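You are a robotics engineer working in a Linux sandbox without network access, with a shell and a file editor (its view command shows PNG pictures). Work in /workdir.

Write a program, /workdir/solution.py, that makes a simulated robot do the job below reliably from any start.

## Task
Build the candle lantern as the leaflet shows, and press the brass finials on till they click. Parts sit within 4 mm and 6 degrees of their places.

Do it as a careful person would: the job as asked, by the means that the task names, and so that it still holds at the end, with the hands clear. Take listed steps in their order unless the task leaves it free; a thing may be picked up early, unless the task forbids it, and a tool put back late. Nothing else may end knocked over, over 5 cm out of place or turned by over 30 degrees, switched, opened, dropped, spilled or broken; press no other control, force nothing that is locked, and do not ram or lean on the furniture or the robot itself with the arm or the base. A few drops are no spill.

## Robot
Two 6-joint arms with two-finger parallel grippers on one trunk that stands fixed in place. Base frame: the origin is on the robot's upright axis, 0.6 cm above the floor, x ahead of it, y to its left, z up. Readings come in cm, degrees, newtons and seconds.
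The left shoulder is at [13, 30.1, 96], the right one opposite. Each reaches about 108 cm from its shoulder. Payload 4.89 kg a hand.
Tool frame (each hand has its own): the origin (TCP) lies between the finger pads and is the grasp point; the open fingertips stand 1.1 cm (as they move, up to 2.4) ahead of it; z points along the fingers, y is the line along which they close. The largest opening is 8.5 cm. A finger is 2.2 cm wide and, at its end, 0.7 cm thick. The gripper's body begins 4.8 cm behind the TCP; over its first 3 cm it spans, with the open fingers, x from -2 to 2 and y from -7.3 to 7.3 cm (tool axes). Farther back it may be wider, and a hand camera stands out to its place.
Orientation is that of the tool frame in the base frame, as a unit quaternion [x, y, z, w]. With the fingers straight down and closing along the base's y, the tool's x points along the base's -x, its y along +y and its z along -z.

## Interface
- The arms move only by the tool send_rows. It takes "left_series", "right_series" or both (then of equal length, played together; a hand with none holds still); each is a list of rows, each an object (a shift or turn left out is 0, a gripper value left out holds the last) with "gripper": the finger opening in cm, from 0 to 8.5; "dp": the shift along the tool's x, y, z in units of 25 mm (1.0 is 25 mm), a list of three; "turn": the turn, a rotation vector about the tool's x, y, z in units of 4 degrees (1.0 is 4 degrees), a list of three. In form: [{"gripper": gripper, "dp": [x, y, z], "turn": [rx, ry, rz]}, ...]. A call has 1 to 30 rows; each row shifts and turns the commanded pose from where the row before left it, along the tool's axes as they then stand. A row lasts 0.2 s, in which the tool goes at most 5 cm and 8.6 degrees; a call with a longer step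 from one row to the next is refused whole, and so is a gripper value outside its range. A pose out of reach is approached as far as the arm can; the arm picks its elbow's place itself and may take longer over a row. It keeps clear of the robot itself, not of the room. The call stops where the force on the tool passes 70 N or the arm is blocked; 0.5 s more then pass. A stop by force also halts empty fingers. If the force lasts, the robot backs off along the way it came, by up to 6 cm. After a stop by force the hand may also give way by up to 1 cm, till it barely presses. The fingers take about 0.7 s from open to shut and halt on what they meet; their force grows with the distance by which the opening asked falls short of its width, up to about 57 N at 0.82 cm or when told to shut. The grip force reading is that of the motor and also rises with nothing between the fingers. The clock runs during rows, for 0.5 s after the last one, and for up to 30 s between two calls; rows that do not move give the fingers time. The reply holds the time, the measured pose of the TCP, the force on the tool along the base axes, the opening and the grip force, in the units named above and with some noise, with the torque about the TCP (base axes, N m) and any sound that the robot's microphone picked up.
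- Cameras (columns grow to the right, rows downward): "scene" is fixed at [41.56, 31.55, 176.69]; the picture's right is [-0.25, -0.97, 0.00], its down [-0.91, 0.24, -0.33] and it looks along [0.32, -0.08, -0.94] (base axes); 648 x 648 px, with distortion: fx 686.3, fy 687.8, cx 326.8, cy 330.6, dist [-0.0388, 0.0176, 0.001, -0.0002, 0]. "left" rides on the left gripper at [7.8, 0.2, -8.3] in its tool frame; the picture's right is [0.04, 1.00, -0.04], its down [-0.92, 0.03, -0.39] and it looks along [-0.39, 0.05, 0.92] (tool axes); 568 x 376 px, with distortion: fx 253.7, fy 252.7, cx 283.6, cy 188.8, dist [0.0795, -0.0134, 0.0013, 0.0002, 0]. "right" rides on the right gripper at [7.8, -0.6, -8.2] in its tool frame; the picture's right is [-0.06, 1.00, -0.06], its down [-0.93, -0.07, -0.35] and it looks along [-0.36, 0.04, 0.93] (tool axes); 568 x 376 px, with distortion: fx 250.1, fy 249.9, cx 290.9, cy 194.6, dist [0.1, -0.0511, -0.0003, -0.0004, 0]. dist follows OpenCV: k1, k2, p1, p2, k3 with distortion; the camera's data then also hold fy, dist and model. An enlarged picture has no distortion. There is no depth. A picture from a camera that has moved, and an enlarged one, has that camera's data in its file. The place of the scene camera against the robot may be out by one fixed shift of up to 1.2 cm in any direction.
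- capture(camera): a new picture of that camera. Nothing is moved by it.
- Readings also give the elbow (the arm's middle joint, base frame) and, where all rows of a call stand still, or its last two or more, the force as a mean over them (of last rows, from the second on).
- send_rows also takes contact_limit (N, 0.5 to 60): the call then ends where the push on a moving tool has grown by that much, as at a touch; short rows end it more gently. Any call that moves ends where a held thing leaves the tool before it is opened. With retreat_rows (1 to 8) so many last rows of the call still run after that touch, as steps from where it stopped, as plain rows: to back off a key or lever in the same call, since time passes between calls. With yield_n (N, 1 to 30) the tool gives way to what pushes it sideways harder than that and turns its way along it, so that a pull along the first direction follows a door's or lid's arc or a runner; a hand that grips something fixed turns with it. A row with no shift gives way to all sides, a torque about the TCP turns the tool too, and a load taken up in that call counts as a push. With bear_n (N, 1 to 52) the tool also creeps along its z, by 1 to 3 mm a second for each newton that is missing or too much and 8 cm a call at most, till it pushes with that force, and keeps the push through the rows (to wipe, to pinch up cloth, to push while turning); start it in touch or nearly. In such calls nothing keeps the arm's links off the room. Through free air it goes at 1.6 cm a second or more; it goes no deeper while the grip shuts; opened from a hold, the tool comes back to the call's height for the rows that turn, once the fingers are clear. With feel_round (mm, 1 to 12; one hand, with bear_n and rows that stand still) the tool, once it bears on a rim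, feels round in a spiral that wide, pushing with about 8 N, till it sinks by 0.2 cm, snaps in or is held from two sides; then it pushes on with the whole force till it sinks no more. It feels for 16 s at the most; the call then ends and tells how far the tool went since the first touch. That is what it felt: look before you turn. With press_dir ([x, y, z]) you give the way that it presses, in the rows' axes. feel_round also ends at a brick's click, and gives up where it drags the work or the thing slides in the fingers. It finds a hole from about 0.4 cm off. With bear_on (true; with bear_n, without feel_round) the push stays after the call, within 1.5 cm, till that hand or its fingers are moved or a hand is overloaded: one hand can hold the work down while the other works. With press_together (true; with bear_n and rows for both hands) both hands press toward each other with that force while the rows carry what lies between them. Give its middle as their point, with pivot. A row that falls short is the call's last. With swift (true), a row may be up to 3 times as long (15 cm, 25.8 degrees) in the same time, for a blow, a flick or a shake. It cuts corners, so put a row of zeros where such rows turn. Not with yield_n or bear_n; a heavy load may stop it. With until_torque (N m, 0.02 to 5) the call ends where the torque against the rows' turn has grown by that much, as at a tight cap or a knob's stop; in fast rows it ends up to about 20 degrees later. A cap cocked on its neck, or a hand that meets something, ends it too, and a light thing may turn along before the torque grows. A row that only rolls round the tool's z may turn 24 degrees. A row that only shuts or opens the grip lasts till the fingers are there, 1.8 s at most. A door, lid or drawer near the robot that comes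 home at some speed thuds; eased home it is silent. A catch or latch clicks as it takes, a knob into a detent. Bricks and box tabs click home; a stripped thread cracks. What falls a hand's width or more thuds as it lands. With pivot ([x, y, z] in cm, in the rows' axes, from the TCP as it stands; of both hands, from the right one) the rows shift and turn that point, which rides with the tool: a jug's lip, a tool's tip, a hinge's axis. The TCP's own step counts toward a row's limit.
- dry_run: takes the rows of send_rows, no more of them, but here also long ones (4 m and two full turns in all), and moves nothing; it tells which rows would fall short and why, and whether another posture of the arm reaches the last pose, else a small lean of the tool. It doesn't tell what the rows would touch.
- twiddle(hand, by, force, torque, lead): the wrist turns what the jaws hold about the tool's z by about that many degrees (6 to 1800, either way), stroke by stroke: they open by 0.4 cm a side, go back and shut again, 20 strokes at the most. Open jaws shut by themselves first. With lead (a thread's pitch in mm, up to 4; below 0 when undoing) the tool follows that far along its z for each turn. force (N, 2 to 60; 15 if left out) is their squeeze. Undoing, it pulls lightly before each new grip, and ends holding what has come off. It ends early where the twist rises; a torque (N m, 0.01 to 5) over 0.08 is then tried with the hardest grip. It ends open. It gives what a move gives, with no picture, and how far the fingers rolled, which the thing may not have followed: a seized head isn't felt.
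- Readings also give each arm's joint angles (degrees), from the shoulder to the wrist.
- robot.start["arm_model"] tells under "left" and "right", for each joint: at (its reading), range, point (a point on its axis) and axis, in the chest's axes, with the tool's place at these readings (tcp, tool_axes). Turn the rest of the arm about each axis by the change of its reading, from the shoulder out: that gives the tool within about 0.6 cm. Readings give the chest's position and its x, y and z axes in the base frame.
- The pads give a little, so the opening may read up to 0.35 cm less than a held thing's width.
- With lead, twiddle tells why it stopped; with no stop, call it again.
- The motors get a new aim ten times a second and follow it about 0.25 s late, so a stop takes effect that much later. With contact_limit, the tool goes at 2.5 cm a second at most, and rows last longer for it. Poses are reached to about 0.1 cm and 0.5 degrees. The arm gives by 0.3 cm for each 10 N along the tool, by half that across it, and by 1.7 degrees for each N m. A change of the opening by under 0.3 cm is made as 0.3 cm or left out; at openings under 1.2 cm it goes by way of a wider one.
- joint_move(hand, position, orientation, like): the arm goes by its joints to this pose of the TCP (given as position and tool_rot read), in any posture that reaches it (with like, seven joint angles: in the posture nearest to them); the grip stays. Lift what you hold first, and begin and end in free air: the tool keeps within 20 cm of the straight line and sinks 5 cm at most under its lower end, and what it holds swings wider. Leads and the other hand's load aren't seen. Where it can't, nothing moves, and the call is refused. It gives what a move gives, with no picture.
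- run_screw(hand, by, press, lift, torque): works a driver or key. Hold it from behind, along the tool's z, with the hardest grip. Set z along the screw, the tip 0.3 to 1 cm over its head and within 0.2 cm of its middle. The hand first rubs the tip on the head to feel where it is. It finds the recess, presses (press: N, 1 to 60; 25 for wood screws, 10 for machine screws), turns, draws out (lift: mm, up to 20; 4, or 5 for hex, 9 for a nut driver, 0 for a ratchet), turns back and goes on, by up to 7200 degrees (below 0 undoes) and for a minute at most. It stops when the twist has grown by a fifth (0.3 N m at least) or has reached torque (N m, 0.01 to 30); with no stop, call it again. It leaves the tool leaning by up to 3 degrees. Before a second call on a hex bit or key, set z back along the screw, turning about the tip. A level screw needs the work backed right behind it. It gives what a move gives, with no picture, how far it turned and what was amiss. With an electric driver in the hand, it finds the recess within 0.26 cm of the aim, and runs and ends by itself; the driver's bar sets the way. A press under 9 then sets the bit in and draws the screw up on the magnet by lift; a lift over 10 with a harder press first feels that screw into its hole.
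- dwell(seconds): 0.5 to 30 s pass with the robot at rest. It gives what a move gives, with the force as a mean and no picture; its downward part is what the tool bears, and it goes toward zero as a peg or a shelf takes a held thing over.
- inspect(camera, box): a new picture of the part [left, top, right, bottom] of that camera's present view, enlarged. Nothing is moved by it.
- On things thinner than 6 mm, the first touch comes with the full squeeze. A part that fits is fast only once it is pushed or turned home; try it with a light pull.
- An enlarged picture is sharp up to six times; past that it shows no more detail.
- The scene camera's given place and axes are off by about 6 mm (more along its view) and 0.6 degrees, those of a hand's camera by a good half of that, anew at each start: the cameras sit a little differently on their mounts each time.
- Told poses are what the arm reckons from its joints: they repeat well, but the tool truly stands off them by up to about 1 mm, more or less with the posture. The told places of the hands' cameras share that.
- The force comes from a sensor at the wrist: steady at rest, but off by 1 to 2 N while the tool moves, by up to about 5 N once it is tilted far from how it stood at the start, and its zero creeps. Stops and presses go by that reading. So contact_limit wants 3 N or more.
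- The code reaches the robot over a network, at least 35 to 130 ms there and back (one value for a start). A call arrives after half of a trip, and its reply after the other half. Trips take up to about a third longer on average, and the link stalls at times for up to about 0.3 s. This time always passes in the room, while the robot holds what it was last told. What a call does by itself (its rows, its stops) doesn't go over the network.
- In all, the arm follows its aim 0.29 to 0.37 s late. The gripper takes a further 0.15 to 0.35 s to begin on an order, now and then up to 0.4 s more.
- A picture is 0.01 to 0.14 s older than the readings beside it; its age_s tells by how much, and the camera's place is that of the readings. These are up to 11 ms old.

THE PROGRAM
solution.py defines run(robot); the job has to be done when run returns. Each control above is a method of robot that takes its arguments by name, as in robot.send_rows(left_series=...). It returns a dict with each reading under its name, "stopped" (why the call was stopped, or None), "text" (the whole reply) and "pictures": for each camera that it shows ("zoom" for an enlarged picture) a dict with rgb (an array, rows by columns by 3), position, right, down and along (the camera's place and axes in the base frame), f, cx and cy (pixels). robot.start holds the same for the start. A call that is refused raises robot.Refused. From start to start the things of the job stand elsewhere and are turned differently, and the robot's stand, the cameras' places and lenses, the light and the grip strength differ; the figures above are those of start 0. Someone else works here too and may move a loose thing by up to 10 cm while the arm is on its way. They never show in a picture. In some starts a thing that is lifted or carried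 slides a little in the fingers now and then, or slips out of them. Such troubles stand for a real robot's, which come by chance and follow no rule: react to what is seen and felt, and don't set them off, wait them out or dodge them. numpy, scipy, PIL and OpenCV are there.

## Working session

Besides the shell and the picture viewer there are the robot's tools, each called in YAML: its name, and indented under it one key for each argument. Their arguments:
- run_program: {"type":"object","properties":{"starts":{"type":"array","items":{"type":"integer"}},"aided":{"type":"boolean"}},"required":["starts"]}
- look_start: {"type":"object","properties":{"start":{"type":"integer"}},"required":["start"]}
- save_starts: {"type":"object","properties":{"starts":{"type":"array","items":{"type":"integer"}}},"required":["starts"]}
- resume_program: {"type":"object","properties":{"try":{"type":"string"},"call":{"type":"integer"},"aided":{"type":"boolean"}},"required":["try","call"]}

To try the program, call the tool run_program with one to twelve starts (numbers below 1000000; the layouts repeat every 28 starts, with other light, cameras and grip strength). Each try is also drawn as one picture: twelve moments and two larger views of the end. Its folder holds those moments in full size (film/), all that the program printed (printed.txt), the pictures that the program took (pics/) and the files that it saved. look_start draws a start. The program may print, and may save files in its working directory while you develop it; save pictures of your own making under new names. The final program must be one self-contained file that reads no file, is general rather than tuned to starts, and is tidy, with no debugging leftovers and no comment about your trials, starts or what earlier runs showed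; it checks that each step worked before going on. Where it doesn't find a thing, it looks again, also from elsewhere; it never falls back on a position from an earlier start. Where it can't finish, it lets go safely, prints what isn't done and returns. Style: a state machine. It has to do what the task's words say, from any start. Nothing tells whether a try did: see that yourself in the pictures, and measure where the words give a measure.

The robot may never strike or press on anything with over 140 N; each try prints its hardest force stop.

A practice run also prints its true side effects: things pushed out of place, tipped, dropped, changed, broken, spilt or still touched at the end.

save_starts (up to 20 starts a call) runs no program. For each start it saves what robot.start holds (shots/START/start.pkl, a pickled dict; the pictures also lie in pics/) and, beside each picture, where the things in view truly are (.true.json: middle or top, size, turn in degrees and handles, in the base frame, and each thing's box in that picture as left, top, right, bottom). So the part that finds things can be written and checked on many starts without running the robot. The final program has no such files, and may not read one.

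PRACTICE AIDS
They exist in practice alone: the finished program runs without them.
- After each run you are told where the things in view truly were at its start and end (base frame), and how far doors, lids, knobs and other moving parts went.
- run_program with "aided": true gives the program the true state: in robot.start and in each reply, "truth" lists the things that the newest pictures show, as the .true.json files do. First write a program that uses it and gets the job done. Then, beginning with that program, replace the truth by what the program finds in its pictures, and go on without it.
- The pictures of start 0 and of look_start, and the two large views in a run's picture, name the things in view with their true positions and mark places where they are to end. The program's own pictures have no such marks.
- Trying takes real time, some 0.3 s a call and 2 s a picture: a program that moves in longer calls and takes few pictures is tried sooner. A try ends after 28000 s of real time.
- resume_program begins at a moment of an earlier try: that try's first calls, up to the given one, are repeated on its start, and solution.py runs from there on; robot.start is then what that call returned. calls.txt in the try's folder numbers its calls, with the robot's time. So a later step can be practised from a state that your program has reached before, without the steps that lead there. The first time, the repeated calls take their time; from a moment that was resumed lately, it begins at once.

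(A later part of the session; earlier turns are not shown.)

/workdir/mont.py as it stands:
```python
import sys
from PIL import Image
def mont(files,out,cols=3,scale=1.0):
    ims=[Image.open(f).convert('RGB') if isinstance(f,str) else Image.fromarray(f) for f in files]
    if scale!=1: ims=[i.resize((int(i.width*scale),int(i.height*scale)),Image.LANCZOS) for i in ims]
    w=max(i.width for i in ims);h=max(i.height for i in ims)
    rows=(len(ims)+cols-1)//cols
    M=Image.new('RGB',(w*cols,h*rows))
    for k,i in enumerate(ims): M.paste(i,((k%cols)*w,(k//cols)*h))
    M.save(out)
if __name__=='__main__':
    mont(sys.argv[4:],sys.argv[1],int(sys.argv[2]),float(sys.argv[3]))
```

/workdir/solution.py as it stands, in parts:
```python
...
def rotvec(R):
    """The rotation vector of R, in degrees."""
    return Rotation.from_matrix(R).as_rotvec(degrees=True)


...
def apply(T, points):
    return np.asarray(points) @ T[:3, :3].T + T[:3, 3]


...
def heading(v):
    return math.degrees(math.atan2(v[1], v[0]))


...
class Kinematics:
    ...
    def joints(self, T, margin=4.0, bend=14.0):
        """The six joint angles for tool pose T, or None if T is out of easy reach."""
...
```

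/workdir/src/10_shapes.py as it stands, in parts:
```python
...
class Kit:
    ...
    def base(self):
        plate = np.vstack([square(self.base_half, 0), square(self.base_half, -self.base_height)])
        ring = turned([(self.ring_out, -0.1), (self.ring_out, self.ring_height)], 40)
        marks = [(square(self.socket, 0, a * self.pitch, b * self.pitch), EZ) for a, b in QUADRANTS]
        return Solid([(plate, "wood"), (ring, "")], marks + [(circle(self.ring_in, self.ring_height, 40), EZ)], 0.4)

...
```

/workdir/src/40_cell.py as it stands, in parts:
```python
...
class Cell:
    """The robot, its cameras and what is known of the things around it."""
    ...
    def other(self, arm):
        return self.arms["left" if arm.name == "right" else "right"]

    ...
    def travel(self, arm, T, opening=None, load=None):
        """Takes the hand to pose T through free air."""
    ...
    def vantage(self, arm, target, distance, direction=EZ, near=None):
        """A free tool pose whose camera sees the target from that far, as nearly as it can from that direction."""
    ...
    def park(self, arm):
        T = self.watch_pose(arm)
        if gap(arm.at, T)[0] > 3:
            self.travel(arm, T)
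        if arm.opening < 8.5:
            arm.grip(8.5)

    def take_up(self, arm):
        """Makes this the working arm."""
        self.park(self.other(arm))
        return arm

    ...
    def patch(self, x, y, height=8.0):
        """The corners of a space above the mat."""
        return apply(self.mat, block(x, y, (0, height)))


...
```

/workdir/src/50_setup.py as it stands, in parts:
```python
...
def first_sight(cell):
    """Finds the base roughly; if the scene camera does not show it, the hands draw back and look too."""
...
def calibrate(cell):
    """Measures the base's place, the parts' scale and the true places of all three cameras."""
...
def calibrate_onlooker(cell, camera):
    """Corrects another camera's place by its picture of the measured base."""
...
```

```bash
cd /workdir && cat src/40_cell.py src/50_setup.py; cat dev.py; cat py; cat tmp/probe_head.py
```

```text
# ---------------------------------------------------------------- the workplace: looking and moving in it

@functools.cache
def link(length, radius, overhang):
    return Solid([(rod(-overhang * EZ, (length + overhang) * EZ, radius), "")], spacing=5)


@functools.cache
def probes(solid):
    """Points about 0.6 cm apart that stand for a solid in tests of clearance."""
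    points = np.vstack([solid.edges[solid.edges[:, 12] > 0, :3], solid.skin[:, :3]])
    corners = solid.vertices[np.unique(np.rint(solid.vertices / 0.2), axis=0, return_index=True)[1]]
    return np.vstack([corners, points[np.unique(np.rint(points / 0.8), axis=0, return_index=True)[1]]])


def clearance(points, radii, things, within=1.5):
    """The least distance between some balls and some things, up to within."""
    least = within
    for thing in things:
        near = np.linalg.norm(points - thing.middle, axis=1) - radii < thing.solid.radius + least
        if near.any():
            size = np.broadcast_to(radii, len(points))[near]
            distances = thing.solid.distance(apply(inv(thing.T), points[near]), size + max(least, 0))
            least = min(least, (distances - size).min())
    return float(least)


class Cell:
    """The robot, its cameras and what is known of the things around it."""

    LINK_RADII = (6.5, 6.5, 5.0, 5.5, 5.5)

    def __init__(self, robot):
        self.robot = robot
        self.arms = {name: Arm(robot, name) for name in HANDS}
        self.lenses = robot.start["pictures"]
        self.mounts = {name: inv(arm.at) @ camera_pose(self.lenses[name]) for name, arm in self.arms.items()}
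        self.corrections = {name: np.eye(4) for name in self.lenses}
        self.kit = Kit()
        self.mat = None        # frame on the mat, under the base as first found; x points to the leaflet
        self.relief = None     # heights of holders and clutter on the desk
        self.fixtures = []     # desk, leaflet and post rack
        self.built = []        # the base and the parts that are in it
        self.loose = []        # the parts still to go in

    @property
    def base(self):
        return self.built[0]

    @property
    def table(self):
        return self.mat[2, 3]

    def things(self, but=None):
        return [t for t in self.fixtures + self.built + self.loose if t is not but]

    def other(self, arm):
        return self.arms["left" if arm.name == "right" else "right"]

    # -- the robot's own body

    def body(self, arm):
        """The arm and its hand as they stand."""
        things = [Thing(fingers(round(min(arm.width, 8.5), 1)), arm.at, fuzz=0.08),
                  Thing(link(14, 4.6, 0), arm.at @ pose(-24.5 * EZ)),
                  Thing(link(3, 2.6, 0), arm.at @ self.mounts[arm.name] @ pose(-4 * EZ))]
        joints = arm.kin.frames(arm.joints)[1]
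        for a, b, radius in zip(joints, joints[1:], self.LINK_RADII):
            things.append(Thing(link(round(np.linalg.norm(b - a)), radius, 6), pose(a, turn_onto(EZ, b - a))))
        return things

    def balls(self, arm, T, q):
        """Balls that cover the arm and the hand camera, from the gripper's body back."""
        points = [apply(T, [-13.5 * EZ, -17 * EZ, -20.5 * EZ, -26 * EZ, (5, 0, -11.3),
                            apply(self.mounts[arm.name], -1.5 * EZ)])]
        radii = [4.4, 4.6, 5.0, 5.5, 1.5, 2.7]
        joints = arm.kin.frames(q)[1]
        for a, b, radius in zip(joints, joints[1:], self.LINK_RADII):
            points.append(np.linspace(a, b, math.ceil(np.linalg.norm(b - a) / 5) + 1))
            radii += [radius] * len(points[-1])
        return np.vstack(points), np.array(radii)

    def room(self, arm, T, width, things, load=None, within=1.5):
        """How far the arm, its fingers and its load (a thing in the tool frame) stay clear at tool pose T."""
        q = arm.kin.joints(T, 1.5, 7)
        if q is None:
            return -np.inf
        points = apply(T, probes(fingers(round(width, 1))))
        if load is not None:
            points = np.vstack([points, apply(T @ load.T, probes(load.solid))])
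        centres, radii = self.balls(arm, T, q)
        least = clearance(centres, radii + 0.5, things, clearance(points, 0.0, things, within))
        if self.relief is not None:
            least = min(least, self.relief.clearance(np.vstack([points, centres - np.outer(radii, EZ)])))
        return least

    def obstacles(self, arm, but=None):
        """All that the arm has to keep clear of; the other arm counts as somewhat thicker than it is."""
        other = self.other(arm)
        joints = np.vstack([other.kin.frames(other.joints)[1], other.at[:3, 3]])
        return self.things(but) + [Thing(link(round(np.linalg.norm(b - a)), radius + 3, 8), pose(a, turn_onto(EZ, b - a)))
                                   for a, b, radius in zip(joints, joints[1:], self.LINK_RADII + (8.0,))]

    # -- moving

    def route(self, arm, A, B, width, things, load=None):
        """Legs of a free way from A to B: up, across and down. None if there is none."""
        def free(path, least):
            return all(self.room(arm, T, width, things, load) >= least for T in path)

        def fine(start, path):
            return [T for a, b in zip([start] + path, path) for T in line(a, b, 2.3, 9)]

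        tight = [min(self.room(arm, T, width, things, load) - 0.15, 0.0) for T in (A, B)]
        low, high = sorted((A[2, 3], B[2, 3]))
        for pull, height in itertools.product((0, 10, 22), [low] + [high + rise for rise in (0, 3, 6, 9, 12, 16, 20)]):
            ends = [shifted(T, max(height - T[2, 3], 0) * EZ) for T in (A, B)]
            if not free(ends, 1.0):
                continue
            across = arm.swing(*ends, pull)
            if not free(across[len(across) // 2::3], 1.0) or not free(fine(ends[0], across), 1.0):
                continue
            if free(line(A, ends[0], 1.0), tight[0]) and free(line(B, ends[1], 1.0), tight[1]):
                legs = [line(A, ends[0], 3.0), across, line(ends[1], B, 3.0)]
                return [leg for leg, start in zip(legs, [A] + ends) if max(gap(start, leg[-1])) > 0.01] or [[B]]
        return None

    def travel(self, arm, T, opening=None, load=None):
        """Takes the hand to pose T through free air."""
        width = max(arm.width, opening or 0)
        legs = self.route(arm, arm.aim, T, min(width, 8.5), self.obstacles(arm), load)
        if legs is None:
            raise Setback(f"the {arm.name} hand has no free way")
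        stopped = arm.follow([T for leg in legs for T in leg + leg[-1:]], opening)
        arm.aim = arm.at.copy()
        if stopped:
            raise Setback(stopped)

    def vantage(self, arm, target, distance, direction=EZ, near=None):
        """A free tool pose whose camera sees the target from that far, as nearly as it can from that direction."""
        mount, options = self.mounts[arm.name], []
        outward = heading(target - arm.kin.origin)
        near = arm.joints if near is None else near
        for lean, side, roll in itertools.product((0, 12, 24, 36, 48), (0, -40, 40, -80, 80), range(-120, 121, 30)):
            R = tool_down(outward + roll, lean, outward + side)
            T = pose(target - R @ apply(mount, distance * EZ), R)
            q = arm.kin.joints(T, bend=24)
            if q is not None and (lean or not side):
                options.append((angle_between(-R @ mount[:3, 2], direction) + 0.06 * abs(q - near)[3:].sum(), T))
        things = self.obstacles(arm)
        for _, T in sorted(options, key=lambda option: option[0]):
            if self.room(arm, T, 8.5, things, within=2.5) >= 2.5:
                return T
        return None

    def watch_pose(self, arm):
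        """Where an idle hand waits: before the desk's edge and to its own side, with the lantern in view."""
        mount, target = self.mounts[arm.name], self.mat[:3, 3] + 8 * EZ
        ahead = heading(self.mat[:3, 0])
        for distance, aside in itertools.product((54, 60, 68), (42, 34, 50, 26)):
            toward = ahead - arm.kin.side * aside
            R = tool_down(toward, 62 - angle_between(mount[:3, 2], EZ), toward)
            T = pose(target - R @ apply(mount, distance * EZ), R)
            if arm.kin.joints(T) is not None:
                return T
        raise Setback(f"the {arm.name} hand has no place to wait")

    def park(self, arm):
        T = self.watch_pose(arm)
        if gap(arm.at, T)[0] > 3:
            self.travel(arm, T)
        if arm.opening < 8.5:
            arm.grip(8.5)

    def take_up(self, arm):
        """Makes this the working arm."""
        self.park(self.other(arm))
        return arm

    # -- looking

    def look(self, camera, points=None, margin=1.0):
        """An enlarged picture that holds the points with a margin, or all that the camera sees."""
        lens = self.lenses[camera]
        full = np.array(lens["rgb"].shape[1::-1], float)
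        low, high = np.zeros(2), full
        if points is not None:
            T = self.arms[camera].at @ self.mounts[camera] if camera in self.arms else camera_pose(lens)
            p = apply(inv(T @ self.corrections[camera]), points)
            depth = np.maximum(p[:, 2:], 1.0)
            xy = np.vstack([(p[:, :2] - margin) / depth, (p[:, :2] + margin) / depth]).clip(-1.2, 1.2)
            pixels = (xy * lens["f"] + (lens["cx"], lens["cy"])).clip(0, full)
            size = full * np.clip((np.ptp(pixels, axis=0) / full).max(), 1 / 6, 1)
            low = ((pixels.min(0) + pixels.max(0) - size) / 2).clip(0, full - size)
            high = low + size
        reply = self.robot.inspect(camera=camera, box=np.rint([*low, *high]).astype(int).tolist())
        view = View(reply["pictures"]["zoom"], camera, self.corrections[camera])
        for arm in self.arms.values():
            view.screens += self.body(arm)[:1 if arm.name == camera else None]
        return view

    def patch(self, x, y, height=8.0):
        """The corners of a space above the mat."""
        return apply(self.mat, block(x, y, (0, height)))


def outline(things):
    return np.vstack([apply(t.T, t.solid.vertices) for t in things])


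# ---------------------------------------------------------------- finding the base, calibrating the cameras

DESK_HEIGHT = 77.0  # only where the search for the base begins; the cameras measure the true height


def ring_candidates(view, height):
    """Places at this height where a bright ring lies on a darker ground, the likeliest first."""
    step, corner = 0.2, np.array([45.0, -45.0])
    grid = np.mgrid[0:375, 0:700].transpose(1, 2, 0) * step + corner
    pixels = view.project(np.dstack([grid, np.full(grid.shape[:2], height)]))
    green = np.log(sample(cv2.GaussianBlur(view.rgb[..., 1].astype(np.float32), (0, 0), 0.6), pixels) + 10)
    bright = cv2.dilate(green, np.ones((3, 3)))

    def at(image, radius, angle):
        return np.roll(image, np.rint(-radius / step * np.array([math.cos(angle), math.sin(angle)])).astype(int), (0, 1))

    score = sum((at(bright, 2.65, a) - np.maximum(at(bright, 1.7, a), at(bright, 3.6, a))).clip(-0.3, 0.3)
                for a in np.arange(24) * math.pi / 12)
    score = cv2.GaussianBlur(score, (0, 0), 1)
    peaks = np.argwhere((score == ndimage.maximum_filter(score, 15)) & (score > 1.5))
    peaks = sorted(peaks, key=lambda peak: -score[tuple(peak)])[:3]
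    return [np.r_[grid[tuple(peak)], height] for peak in peaks]


def find_base(view, kit, height):
    """The bare base in a view, by its brass ring and its sockets; its upper face is near the given height."""
    grey = view.rgb.mean(2, dtype=np.float32)
    sockets = np.vstack([square(0.4, 0, a * kit.pitch, b * kit.pitch) for a, b in QUADRANTS])
    for ring in ring_candidates(view, height + kit.ring_height):
        poses = [pose(ring - kit.ring_height * EZ, rot(EZ, yaw)) for yaw in range(-45, 45, 2)]
        dark = sample(grey, view.project(np.array([apply(T, sockets) for T in poses])), 255).mean(1)
        base = Thing(kit.solids["base"], poses[dark.argmin()], "base")
        if fit_by_sight(base, view):
            return base
    return None


def fit_by_sight(base, view):
    """Fits the base to one view, with most play along the line of sight."""
    sight = base.T[:3, 3] - view.T[:3, 3]
    frame = pose(base.T[:3, 3], turn_onto(EZ, sight))
    play = Play([base], (1, 1, 0.06 * np.linalg.norm(sight)), 2.5, frame)
    fit([(base, view)], [play], [], (1.2, 0.5, 0.2))
    support, count = edge_support(base, [view], [])
    return support > 0.7 and count > 100


def sight_pads(cell, arm):
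    """Corrects the place of a hand's camera by its picture of the finger pads."""
    marks = Thing(pads(arm.width), arm.at)
    view = cell.look(arm.name, outline([marks]))
    view.screens = []
    fit([(marks, view)], [Play([view], 0.5, 0.1)], [], (1.2, 0.5, 0.2))
    if edge_support(marks, [view], [])[0] < 0.45:
        return []
    cell.corrections[arm.name] = inv(view.told) @ view.T
    return [(marks, view)]


def set_base(cell, base):
    """Takes the base as standing level there, and the mat's frame from it."""
    base.T = pose(base.T[:3, 3], rot(EZ, heading(base.T[:3, 0])))
    cell.built = [base]
    cell.mat = shifted(base.T, -cell.kit.base_height * EZ)
    cell.fixtures = [Thing(Solid([(block((-27, 70), (-120, 120), (-12, 0)), "")], spacing=20), cell.mat, "desk")]


def first_sight(cell):
    """Finds the base roughly; if the scene camera does not show it, the hands draw back and look too."""
    for attempt in range(3):
        for camera in ("scene",) + HANDS:
            view = cell.look(camera)
            base = find_base(view, cell.kit, DESK_HEIGHT + cell.kit.base_height)
            if base is not None:
                sight = base.T[:3, 3] - view.T[:3, 3]
                base.T = shifted(base.T, sight * (DESK_HEIGHT + cell.kit.base_height - base.T[2, 3]) / sight[2])
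                return set_base(cell, base)
        for arm in cell.arms.values():
            side = arm.kin.side
            T = pose((45 + 8 * attempt, 15 + side * (42 - 10 * attempt), 112), tool_down(-25 * side, 25, -25 * side))
            arm.follow(arm.swing(arm.aim, T), rest=1)
    raise Setback("the lantern's base was not found")


def calibrate(cell):
    """Measures the base's place, the parts' scale and the true places of all three cameras."""
    arm = min(cell.arms.values(), key=lambda a: np.linalg.norm(cell.mat[:3, 3] - a.kin.origin) - 5 * a.kin.side)
    cell.take_up(arm)
    pairs, views, poses = [], [], []
    for direction in ((-0.3, 0, 1), (-0.4, -0.6, 1), (-0.2, 0.6, 1), (-0.9, 0, 1), (-0.6, 0.3, 1)):
        T = cell.vantage(arm, cell.base.T[:3, 3], 32, cell.mat[:3, :3] @ direction)
        if T is None:
            continue
        cell.travel(arm, shifted(T, max(cell.table + 19 - T[2, 3], 0) * EZ), 8.5)
        pairs += sight_pads(cell, arm)
        view = cell.look(arm.name, outline(cell.built), 2 if views else 5)
        base = find_base(view, cell.kit, cell.base.T[2, 3])
        if base is not None:
            views.append(view)
            poses.append(inv(view.T) @ base.T)
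            set_base(cell, base)
        if len(views) >= 3 and pairs:
            break
    else:
        raise Setback("the hand camera did not show the base and the fingers")
    every = views + [view for _, view in pairs]
    for view in every:
        view.T = view.told @ cell.corrections[arm.name]
    rows = np.vstack([np.column_stack([np.eye(3), -v.T[:3, :3] @ T[:3, 3]]) for v, T in zip(views, poses)])
    *place, scale = np.linalg.lstsq(rows, np.concatenate([v.T[:3, 3] for v in views]), rcond=None)[0]
    base = cell.base.at(pose(place, cell.base.T[:3, :3]))
    for reach in (0.5, 0.25, 0.15, 0.15):
        base.solid = Kit(scale).solids["base"]
        growth = Growth(base, 0.02)
        plays = [Play([base], 0.5, (0, 0, 1)), Play(every, 0.3, 0.5), growth]
        fit(pairs + [(base, view) for view in views], plays, [], (reach,))
        scale *= growth.factor
    cell.kit = Kit(scale)
    base.solid = cell.kit.solids["base"]
    if min(edge_support(base, [view], [])[0] for view in views) < 0.7:
        raise Setback("the views of the base do not agree")
    cell.corrections[arm.name] = inv(views[0].told) @ views[0].T
    set_base(cell, base)
    return arm, views


def calibrate_onlooker(cell, camera):
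    """Corrects another camera's place by its picture of the measured base."""
    pairs = sight_pads(cell, cell.arms[camera]) if camera in cell.arms else []
    view = cell.look(camera, outline([cell.base]), 3)
    every = [view] + [v for _, v in pairs]
    play = Play(every, 0.1, 0.7, pairs[0][0].T) if pairs else Play(every, 1.0, 0.7)
    fit([(cell.base, view)], [play], [], (3.5, 1.2, 0.4))
    fit(pairs + [(cell.base, view)], [play], [], (0.25, 0.15))
    support, count = edge_support(cell.base, [view], [])
    if support < 0.6 or count < 80:
        return None
    cell.corrections[camera] = inv(view.told) @ view.T
    return view

import glob,pickle,sys,time,json,os
for _f in sorted(glob.glob('/workdir/src/*.py')): exec(compile(open(_f).read(),_f,'exec'))
from PIL import Image
from rect import hcat,vcat,loadpic
from mont import mont
np.set_printoptions(precision=3,suppress=True,linewidth=170)
def draw(view,things,scenery=(),k=1.5,text=''):
    im=cv2.resize(view.rgb,None,fx=k,fy=k,interpolation=cv2.INTER_CUBIC)
    for t in traces_of([(x,view) for x in things],list(scenery),0.2):
        s=t.match(np.zeros(len(t.points)),0.05)[1]
        for p,q in zip((view.project(t.points)+.5)*k-.5,s): cv2.circle(im,tuple(np.rint(p*16).astype(int)),14,(0,255,0) if q>.25 else (255,0,255),-1,cv2.LINE_AA,4)
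    cv2.putText(im,text,(5,20),0,0.6,(255,255,0),2)
    return im
def show(T): return np.r_[T[:3,3],rotvec(T[:3,:3])].round(2)
from scipy.spatial import cKDTree
class Dims:
    "dev: free part sizes"
    def __init__(s,things,kind,names,scale):
        s.things,s.kind,s.names,s.scale=things,kind,names,scale;s.used=np.zeros(len(names));s.build()
    def solid(s):
        k=Kit.__new__(Kit);k.scale=s.scale
        for n,v in Kit.SIZES.items(): setattr(k,n,v*s.scale)
        return k.slat(s.kind) if s.kind in('teal','red') else getattr(k,s.kind)()
    def build(s):
        so=s.solid()
        for t in s.things:t.solid=so
        s.alt=[]
        for n in s.names:
            Kit.SIZES[n]+=1e-5;s.alt.append(cKDTree(s.solid().edges[:,:3]));Kit.SIZES[n]-=1e-5
    def slope(s,tr):
        J=np.zeros((len(tr.points),len(s.names)))
        if any(tr.thing is t for t in s.things):
            x=apply(inv(tr.thing.T),tr.points);pl=tr.pull@tr.thing.T[:3,:3]
            for k,a in enumerate(s.alt):
                d,i=a.query(x);J[:,k]=np.where(d<1e-3,((a.data[i]-x)*pl).sum(1)/1e-5*0.2,0)
        return J
    def move(s,step):
        s.used+=step
        for n,d in zip(s.names,step):Kit.SIZES[n]+=d*0.2
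        s.build()
    def __str__(s): return ', '.join(f'{n}={Kit.SIZES[n]:.3f}' for n in s.names)
def shotview(s,cam='scene'):
    p=dict(pickle.load(open(f'shots/{s}/start.pkl','rb'))['pictures'][cam])
    K=np.array([[p['f'],0,p['cx']],[0,p['fy'],p['cy']],[0,0,1]]);K2=K.copy();K2[1,1]=p['f']
    p['rgb']=cv2.undistort(p['rgb'],K,np.array(p['dist']),None,K2);return View(p,cam,np.eye(4))
#!/bin/bash
cd /workdir; PYTHONPATH=/workdir:$PYTHONPATH OMP_NUM_THREADS=1 OPENBLAS_NUM_THREADS=1 exec python3 "$@"
import time
def run(robot):
    L,R=Arm(robot,'left'),Arm(robot,'right')
    def go(a,p,Rm,op=None,**kw):
        T=pose(p,Rm); assert a.kin.joints(T) is not None,(a.name,p)
        st=a.follow(a.swing(a.aim,T),op,**kw)
        print(a.name,np.round(p,1),'err',(a.at[:3,3]-p).round(2),rotvec(a.at[:3,:3]@Rm.T).round(2),a.width,a.force,st,a.reply['time_s'])
    def zoom(cam,P,size,tag):
        a={'left':L,'right':R}[cam]; p=robot.start['pictures'][cam]
        C=pose(p['position'],np.column_stack([p['right'],p['down'],p['along']]))
        C=a.at@inv(start[cam])@C
        d=apply(inv(C),P);x,y=d[:2]/d[2];k=1+p['dist'][0]*(x*x+y*y)
        u,v=p['f']*x*k+p['cx'],p['f']*y*k+p['cy'];h=p['f']*size/d[2]/2
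        r=robot.inspect(camera=cam,box=[max(0,u-1.5*h),max(0,v-h),min(568,u+1.5*h),min(376,v+h)])
        z=r['pictures']['zoom'];print('  zoom',tag,cam,round(u),round(v),round(h),r['text'][:12],z['f'],z['cx'],z['cy'],z['rgb'].shape)
        log.append((tag,cam,z,L.at.copy(),R.at.copy(),L.width))
    log=[];start={'left':L.at.copy(),'right':R.at.copy()}
```

View /workdir/start0/pics/000_scene.png

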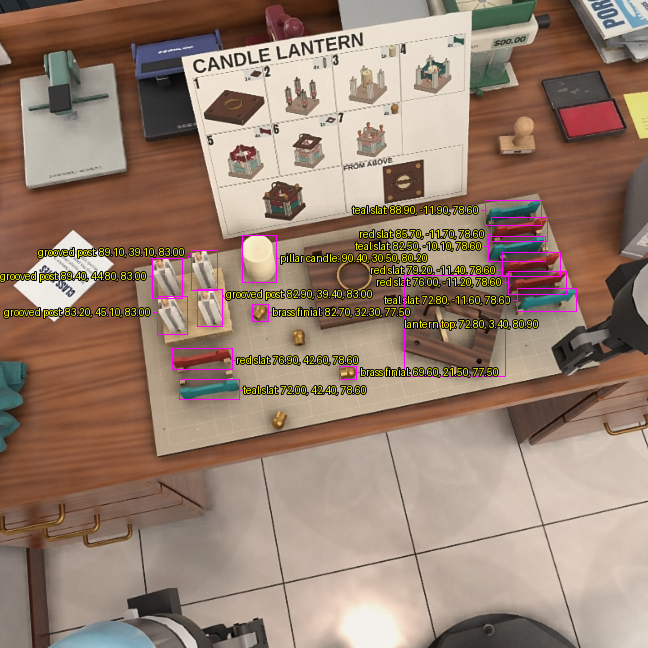

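```bash
cd /workdir && ls runs tmp shots/0 shots/0/pics; cat shots/0/pics/000_scene.true.json | head -c 3500; cat rect.py mont.py ortho.py
```

```text
runs:
002_start0
005_start0
006_start0
007_start0

shots/0:
pics
start.pkl

shots/0/pics:
000_left.json
000_left.png
000_left.true.json
000_right.json
000_right.png
000_right.true.json
000_scene.json
000_scene.png
000_scene.true.json

tmp:
a.png
b.png
cal.py
probe.py
probe_head.py
t.py
{"time_s": 0.0, "things": [{"name": "grooved post", "centre": [89.4, 44.8, 83.0], "size": [2.3, 2.3, 12.2], "yaw": 87.0, "tilt": 0, "foot_top_z": [76.9, 89.1], "box": [152, 258, 182, 298]}, {"name": "grooved post", "centre": [89.1, 39.1, 83.0], "size": [2.3, 2.3, 12.2], "yaw": 87.0, "tilt": 0, "foot_top_z": [76.9, 89.1], "box": [191, 250, 217, 290]}, {"name": "grooved post", "centre": [83.2, 45.1, 83.0], "size": [2.3, 2.3, 12.2], "yaw": 88.0, "tilt": 0, "foot_top_z": [76.9, 89.1], "box": [157, 296, 187, 334]}, {"name": "grooved post", "centre": [82.9, 39.4, 83.0], "size": [2.3, 2.3, 12.2], "yaw": 174.0, "tilt": 0, "foot_top_z": [76.9, 89.1], "box": [197, 289, 222, 326]}, {"name": "teal slat", "centre": [72.0, 42.4, 78.6], "size": [8.4, 0.6, 4.3], "yaw": -94.0, "tilt": 0, "foot_top_z": [76.5, 80.8], "box": [179, 379, 239, 399]}, {"name": "teal slat", "centre": [82.5, -10.1, 78.6], "size": [8.4, 0.6, 4.3], "yaw": 87.0, "tilt": 0, "foot_top_z": [76.5, 80.8], "box": [488, 236, 545, 261]}, {"name": "teal slat", "centre": [72.8, -11.6, 78.6], "size": [8.4, 0.6, 4.3], "yaw": 87.0, "tilt": 0, "foot_top_z": [76.5, 80.8], "box": [517, 288, 576, 311]}, {"name": "teal slat", "centre": [88.9, -11.9, 78.6], "size": [8.4, 0.6, 4.3], "yaw": -93.0, "tilt": 0, "foot_top_z": [76.5, 80.8], "box": [485, 200, 541, 225]}, {"name": "red slat", "centre": [76.9, 42.6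, 78.6], "size": [8.4, 0.6, 4.3], "yaw": -93.0, "tilt": 0, "foot_top_z": [76.5, 80.8], "box": [172, 348, 232, 369]}, {"name": "red slat", "centre": [79.2, -11.4, 78.6], "size": [8.4, 0.6, 4.3], "yaw": 87.0, "tilt": 0, "foot_top_z": [76.5, 80.8], "box": [502, 252, 560, 276]}, {"name": "red slat", "centre": [76.0, -11.2, 78.6], "size": [8.4, 0.6, 4.3], "yaw": 87.0, "tilt": 0, "foot_top_z": [76.5, 80.8], "box": [508, 271, 566, 294]}, {"name": "red slat", "centre": [85.7, -11.7, 78.6], "size": [8.4, 0.6, 4.3], "yaw": -93.0, "tilt": 0, "foot_top_z": [76.5, 80.8], "box": [491, 217, 547, 241]}, {"name": "pillar candle", "centre": [90.4, 30.5, 80.2], "size": [4.7, 4.7, 7.4], "yaw": 78.0, "tilt": 0, "foot_top_z": [76.5, 83.9], "box": [242, 235, 276, 282]}, {"name": "lantern top", "centre": [72.8, 3.4, 80.9], "size": [13.1, 13.1, 6.9], "yaw": 58.0, "tilt": 0, "foot_top_z": [77.4, 84.3], "box": [404, 275, 505, 376]}, {"name": "brass finial", "centre": [82.7, 32.3, 77.5], "size": [2.0, 2.0, 2.4], "yaw": 129.0, "tilt": 90, "foot_top_z": [76.5, 78.5], "box": [252, 304, 268, 321]}, {"name": "brass finial", "centre": [69.6, 21.5, 77.5], "size": [2.0, 2.0, 2.4], "yaw": 83.0, "tilt": 90, "foot_top_z": [76.5, 78.5], "box": [339, 366, 356, 379]}]}import numpy as np,cv2,json
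from PIL import Image
def loadpic(f):
    p={k:(np.array(v) if isinstance(v,list) else v) for k,v in json.load(open(f+'.json')).items()};p['rgb']=np.array(Image.open(f+'.png').convert('RGB'));return p
def project(p,P):
    d=P-p['position']; x=d@p['right']/(d@p['along']); y=d@p['down']/(d@p['along'])
    return np.stack([p['f']*x+p['cx'],p.get('fy',p['f'])*y+p['cy']],-1)
def rect(p,O,a,b,ra,rb,k,grid=1,gamma=1):
    A,B=np.meshgrid(np.arange(ra[0],ra[1],1/k),np.arange(rb[1],rb[0],-1/k))
    uv=project(p,O+A[...,None]*a+B[...,None]*b).astype(np.float32)
    im=cv2.remap(p['rgb'],uv[...,0],uv[...,1],cv2.INTER_CUBIC);im=(255*(im/255)**gamma).astype(np.uint8);o=im.copy()
    for x in np.arange(np.ceil(ra[0]/grid)*grid,ra[1],grid):
        u=int(round((x-ra[0])*k));cv2.line(o,(u,0),(u,9999),(0,0,255),1);[cv2.putText(i,'%g'%x,(u+1,11),0,0.4,(255,0,0),1) for i in(o,im)]
    for y in np.arange(np.ceil(rb[0]/grid)*grid,rb[1],grid):
        v=int(round((rb[1]-y)*k));cv2.line(o,(0,v),(9999,v),(0,0,255),1);[cv2.putText(i,'%g'%y,(1,v-2),0,0.4,(255,0,0),1) for i in(o,im)]
    return cv2.addWeighted(im,.65,o,.35,0)
def hcat(ims):
    h=max(i.shape[0] for i in ims);return np.hstack([np.pad(i,((0,h-i.shape[0]),(0,6),(0,0))) for i in ims])
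def vcat(ims):
    w=max(i.shape[1] for i in ims);return np.vstack([np.pad(i,((0,6),(0,w-i.shape[1]),(0,0))) for i in ims])
import sys
from PIL import Image
def mont(files,out,cols=3,scale=1.0):
    ims=[Image.open(f).convert('RGB') if isinstance(f,str) else Image.fromarray(f) for f in files]
    if scale!=1: ims=[i.resize((int(i.width*scale),int(i.height*scale)),Image.LANCZOS) for i in ims]
    w=max(i.width for i in ims);h=max(i.height for i in ims)
    rows=(len(ims)+cols-1)//cols
    M=Image.new('RGB',(w*cols,h*rows))
    for k,i in enumerate(ims): M.paste(i,((k%cols)*w,(k//cols)*h))
    M.save(out)
if __name__=='__main__':
    mont(sys.argv[4:],sys.argv[1],int(sys.argv[2]),float(sys.argv[3]))
import json,pickle,sys,numpy as np,cv2
from mont import mont
def project(p,P):
    d=P-p['position']; x=d@p['right']/(d@p['along']); y=d@p['down']/(d@p['along'])
    if 'dist' in p:
        k1,k2,p1,p2,k3=p['dist']; r=x*x+y*y; g=1+k1*r+k2*r*r+k3*r**3
        x,y=x*g+2*p1*x*y+p2*(r+2*x*x), y*g+p1*(r+2*y*y)+2*p2*x*y
    return np.stack([p['f']*x+p['cx'],p.get('fy',p['f'])*y+p['cy']],-1)
ims=[]
for s in map(int,sys.argv[2:]):
    t=json.load(open(f'shots/{s}/pics/000_scene.true.json'))['things']
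    st=pickle.load(open(f'shots/{s}/start.pkl','rb'));p=st['pictures']['scene']
    po=np.mean([x['centre'] for x in t if 'post' in x['name']],0); top=[x['centre'] for x in t if 'top' in x['name']][0]
    c=(po+top)/2
    X,Y=np.meshgrid(c[0]+27-np.arange(0,52,1/6),c[1]+42-np.arange(0,88,1/6),indexing='ij')
    uv=project(p,np.stack([X,Y,X*0+78],-1)).astype(np.float32)
    im=cv2.remap(p['rgb'],uv[...,0],uv[...,1],cv2.INTER_CUBIC); cv2.putText(im,str(s),(5,25),0,0.9,(255,255,0),2);ims.append(im)
    print(s,np.round(po,1),[(x['name'][:8],x['tilt']) for x in t if (x['tilt']>3)!=('finial' in x['name'])],[x['size'][2] for x in t if 'post' in x['name']][0])
mont(ims,sys.argv[1],4)
```

```bash
cd /workdir && cat > tmp/probe.py <<'EOF'
import pickle,time,traceback
def run(robot):
    cell=Cell(robot); log=[]
    look0=cell.look
    def look(camera,points=None,margin=1.0):
        v=look0(camera,points,margin)
        log.append((tag[0],v,{n:(a.at.copy(),a.joints.copy(),a.width) for n,a in cell.arms.items()}))
        return v
    cell.look=look; tag=['first']
    try:
        first_sight(cell)
        tag[0]='cal'
        arm,views=calibrate(cell)
        print('base',cell.base.T[:3,3].round(2),round(heading(cell.base.T[:3,0]),2),'scale',round(cell.kit.scale,4),'table',round(cell.table,2),arm.name)
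        tag[0]='survey'
        todo=[(0,27),(-10,14),(-8,-10),(-3,-27)]
        for a in (arm,cell.other(arm)):
            if a is not arm:
                cell.take_up(a)
                tag[0]='onlook'
                print('onlook',[calibrate_onlooker(cell,c) is not None for c in ('scene',a.name)])
                tag[0]='survey'
            for xy in sorted(todo,key=lambda p:p[1]*a.kin.side):
                P=apply(cell.mat,(*xy,0))
                if a is arm and np.linalg.norm(P-a.kin.origin)>np.linalg.norm(P-cell.other(a).kin.origin): continue
                T=cell.vantage(a,P,36)
                if T is None: print('no vantage',xy,a.name);continue
                cell.travel(a,T);cell.look(a.name);todo.remove(xy)
        cell.park(a)
        tag[0]='tile'
        for y in (-30,0,30): cell.look('scene',cell.patch((-24,14),(y-18,y+18),0),0)
        tag[0]='leaflet'
        cell.look('scene',cell.patch((10,26),(-20,20),20),0)
        tag[0]='all'
        cell.look('scene');cell.look('left');cell.look('right')
    except Exception: traceback.print_exc(file=__import__('sys').stdout)
    print({c:np.r_[T[:3,3],rotvec(T[:3,:3])].round(2).tolist() for c,T in cell.corrections.items()},cell.arms['left'].reply['time_s'],cell.arms['right'].reply['time_s'])
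    pickle.dump(dict(views=[(t,v.camera,cv2.imencode('.png',v.rgb)[1],v.f,v.centre,v.told,s) for t,v,s in log],corrections=cell.corrections,scale=cell.kit.scale,base=cell.base.T,start={k:v for k,v in robot.start.items()}),open('log.pkl','wb'))
EOF
cat src/*.py tmp/probe.py > solution.py
```

```text
(no output)
```

run_program:
  starts: [0]

```text
start 0: the program ran to its end; ended at 36 s after 31 calls; force stops 0; side effects: none; picture: runs/008_start0/film.png
truly, at the start (base frame, cm): grooved post middle [89.4, 44.8, 83.0], turned 87.0 degrees; grooved post middle [89.1, 39.1, 83.0], turned 87.0 degrees; grooved post middle [83.2, 45.1, 83.0], turned 88.0 degrees; grooved post middle [82.9, 39.4, 83.0], turned 174.0 degrees; teal slat middle [72.0, 42.4, 78.6], turned -94.0 degrees; teal slat middle [82.5, -10.1, 78.6], turned 87.0 degrees; teal slat middle [72.8, -11.6, 78.6], turned 87.0 degrees; teal slat middle [88.9, -11.9, 78.6], turned -93.0 degrees; red slat middle [76.9, 42.6, 78.6], turned -93.0 degrees; red slat middle [79.2, -11.4, 78.6], turned 87.0 degrees; red slat middle [76.0, -11.2, 78.6], turned 87.0 degrees; red slat middle [85.7, -11.7, 78.6], turned -93.0 degrees; pillar candle middle [90.4, 30.5, 80.2], turned 78.0 degrees; lantern top middle [72.8, 3.4, 80.9], turned 58.0 degrees; brass finial middle [82.7, 32.3, 77.5], turned 129.0 degrees; brass finial middle [69.6, 21.5, 77.5], turned 83.0 degrees
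truly, at the end (base frame, cm): grooved post middle [89.4, 44.8, 83.0], turned 87.0 degrees; grooved post middle [89.1, 39.1, 83.0], turned 87.0 degrees; grooved post middle [83.2, 45.1, 83.0], turned 88.0 degrees; grooved post middle [82.9, 39.4, 83.0], turned 174.0 degrees; teal slat middle [72.0, 42.4, 78.6], turned -94.0 degrees; teal slat middle [82.5, -10.1, 78.6], turned 87.0 degrees; teal slat middle [72.8, -11.6, 78.6], turned 87.0 degrees; teal slat middle [88.9, -11.9, 78.6], turned -93.0 degrees; red slat middle [76.9, 42.6, 78.6], turned -93.0 degrees; red slat middle [79.2, -11.4, 78.6], turned 87.0 degrees; red slat middle [76.0, -11.2, 78.6], turned 87.0 degrees; red slat middle [85.7, -11.7, 78.6], turned -93.0 degrees; pillar candle middle [90.4, 30.5, 80.2], turned 78.0 degrees; lantern top middle [72.8, 3.4, 80.9], turned 58.0 degrees; brass finial middle [82.7, 32.3, 77.5], turned 129.0 degrees; brass finial middle [69.6, 21.5, 77.5], turned 83.0 degrees
base [84.18 16.61 78.76] -2.91 scale 0.9763 table 76.52 left
onlook [True, True]
{'scene': [-0.77, -0.34, -1.53, 0.57, 0.1, 0.19], 'right': [-0.07, -0.05, -0.35, 0.19, -0.07, -0.12], 'left': [0.34, 0.08, 0.65, 0.04, -0.29, 0.22]} 26.9 34.9
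```

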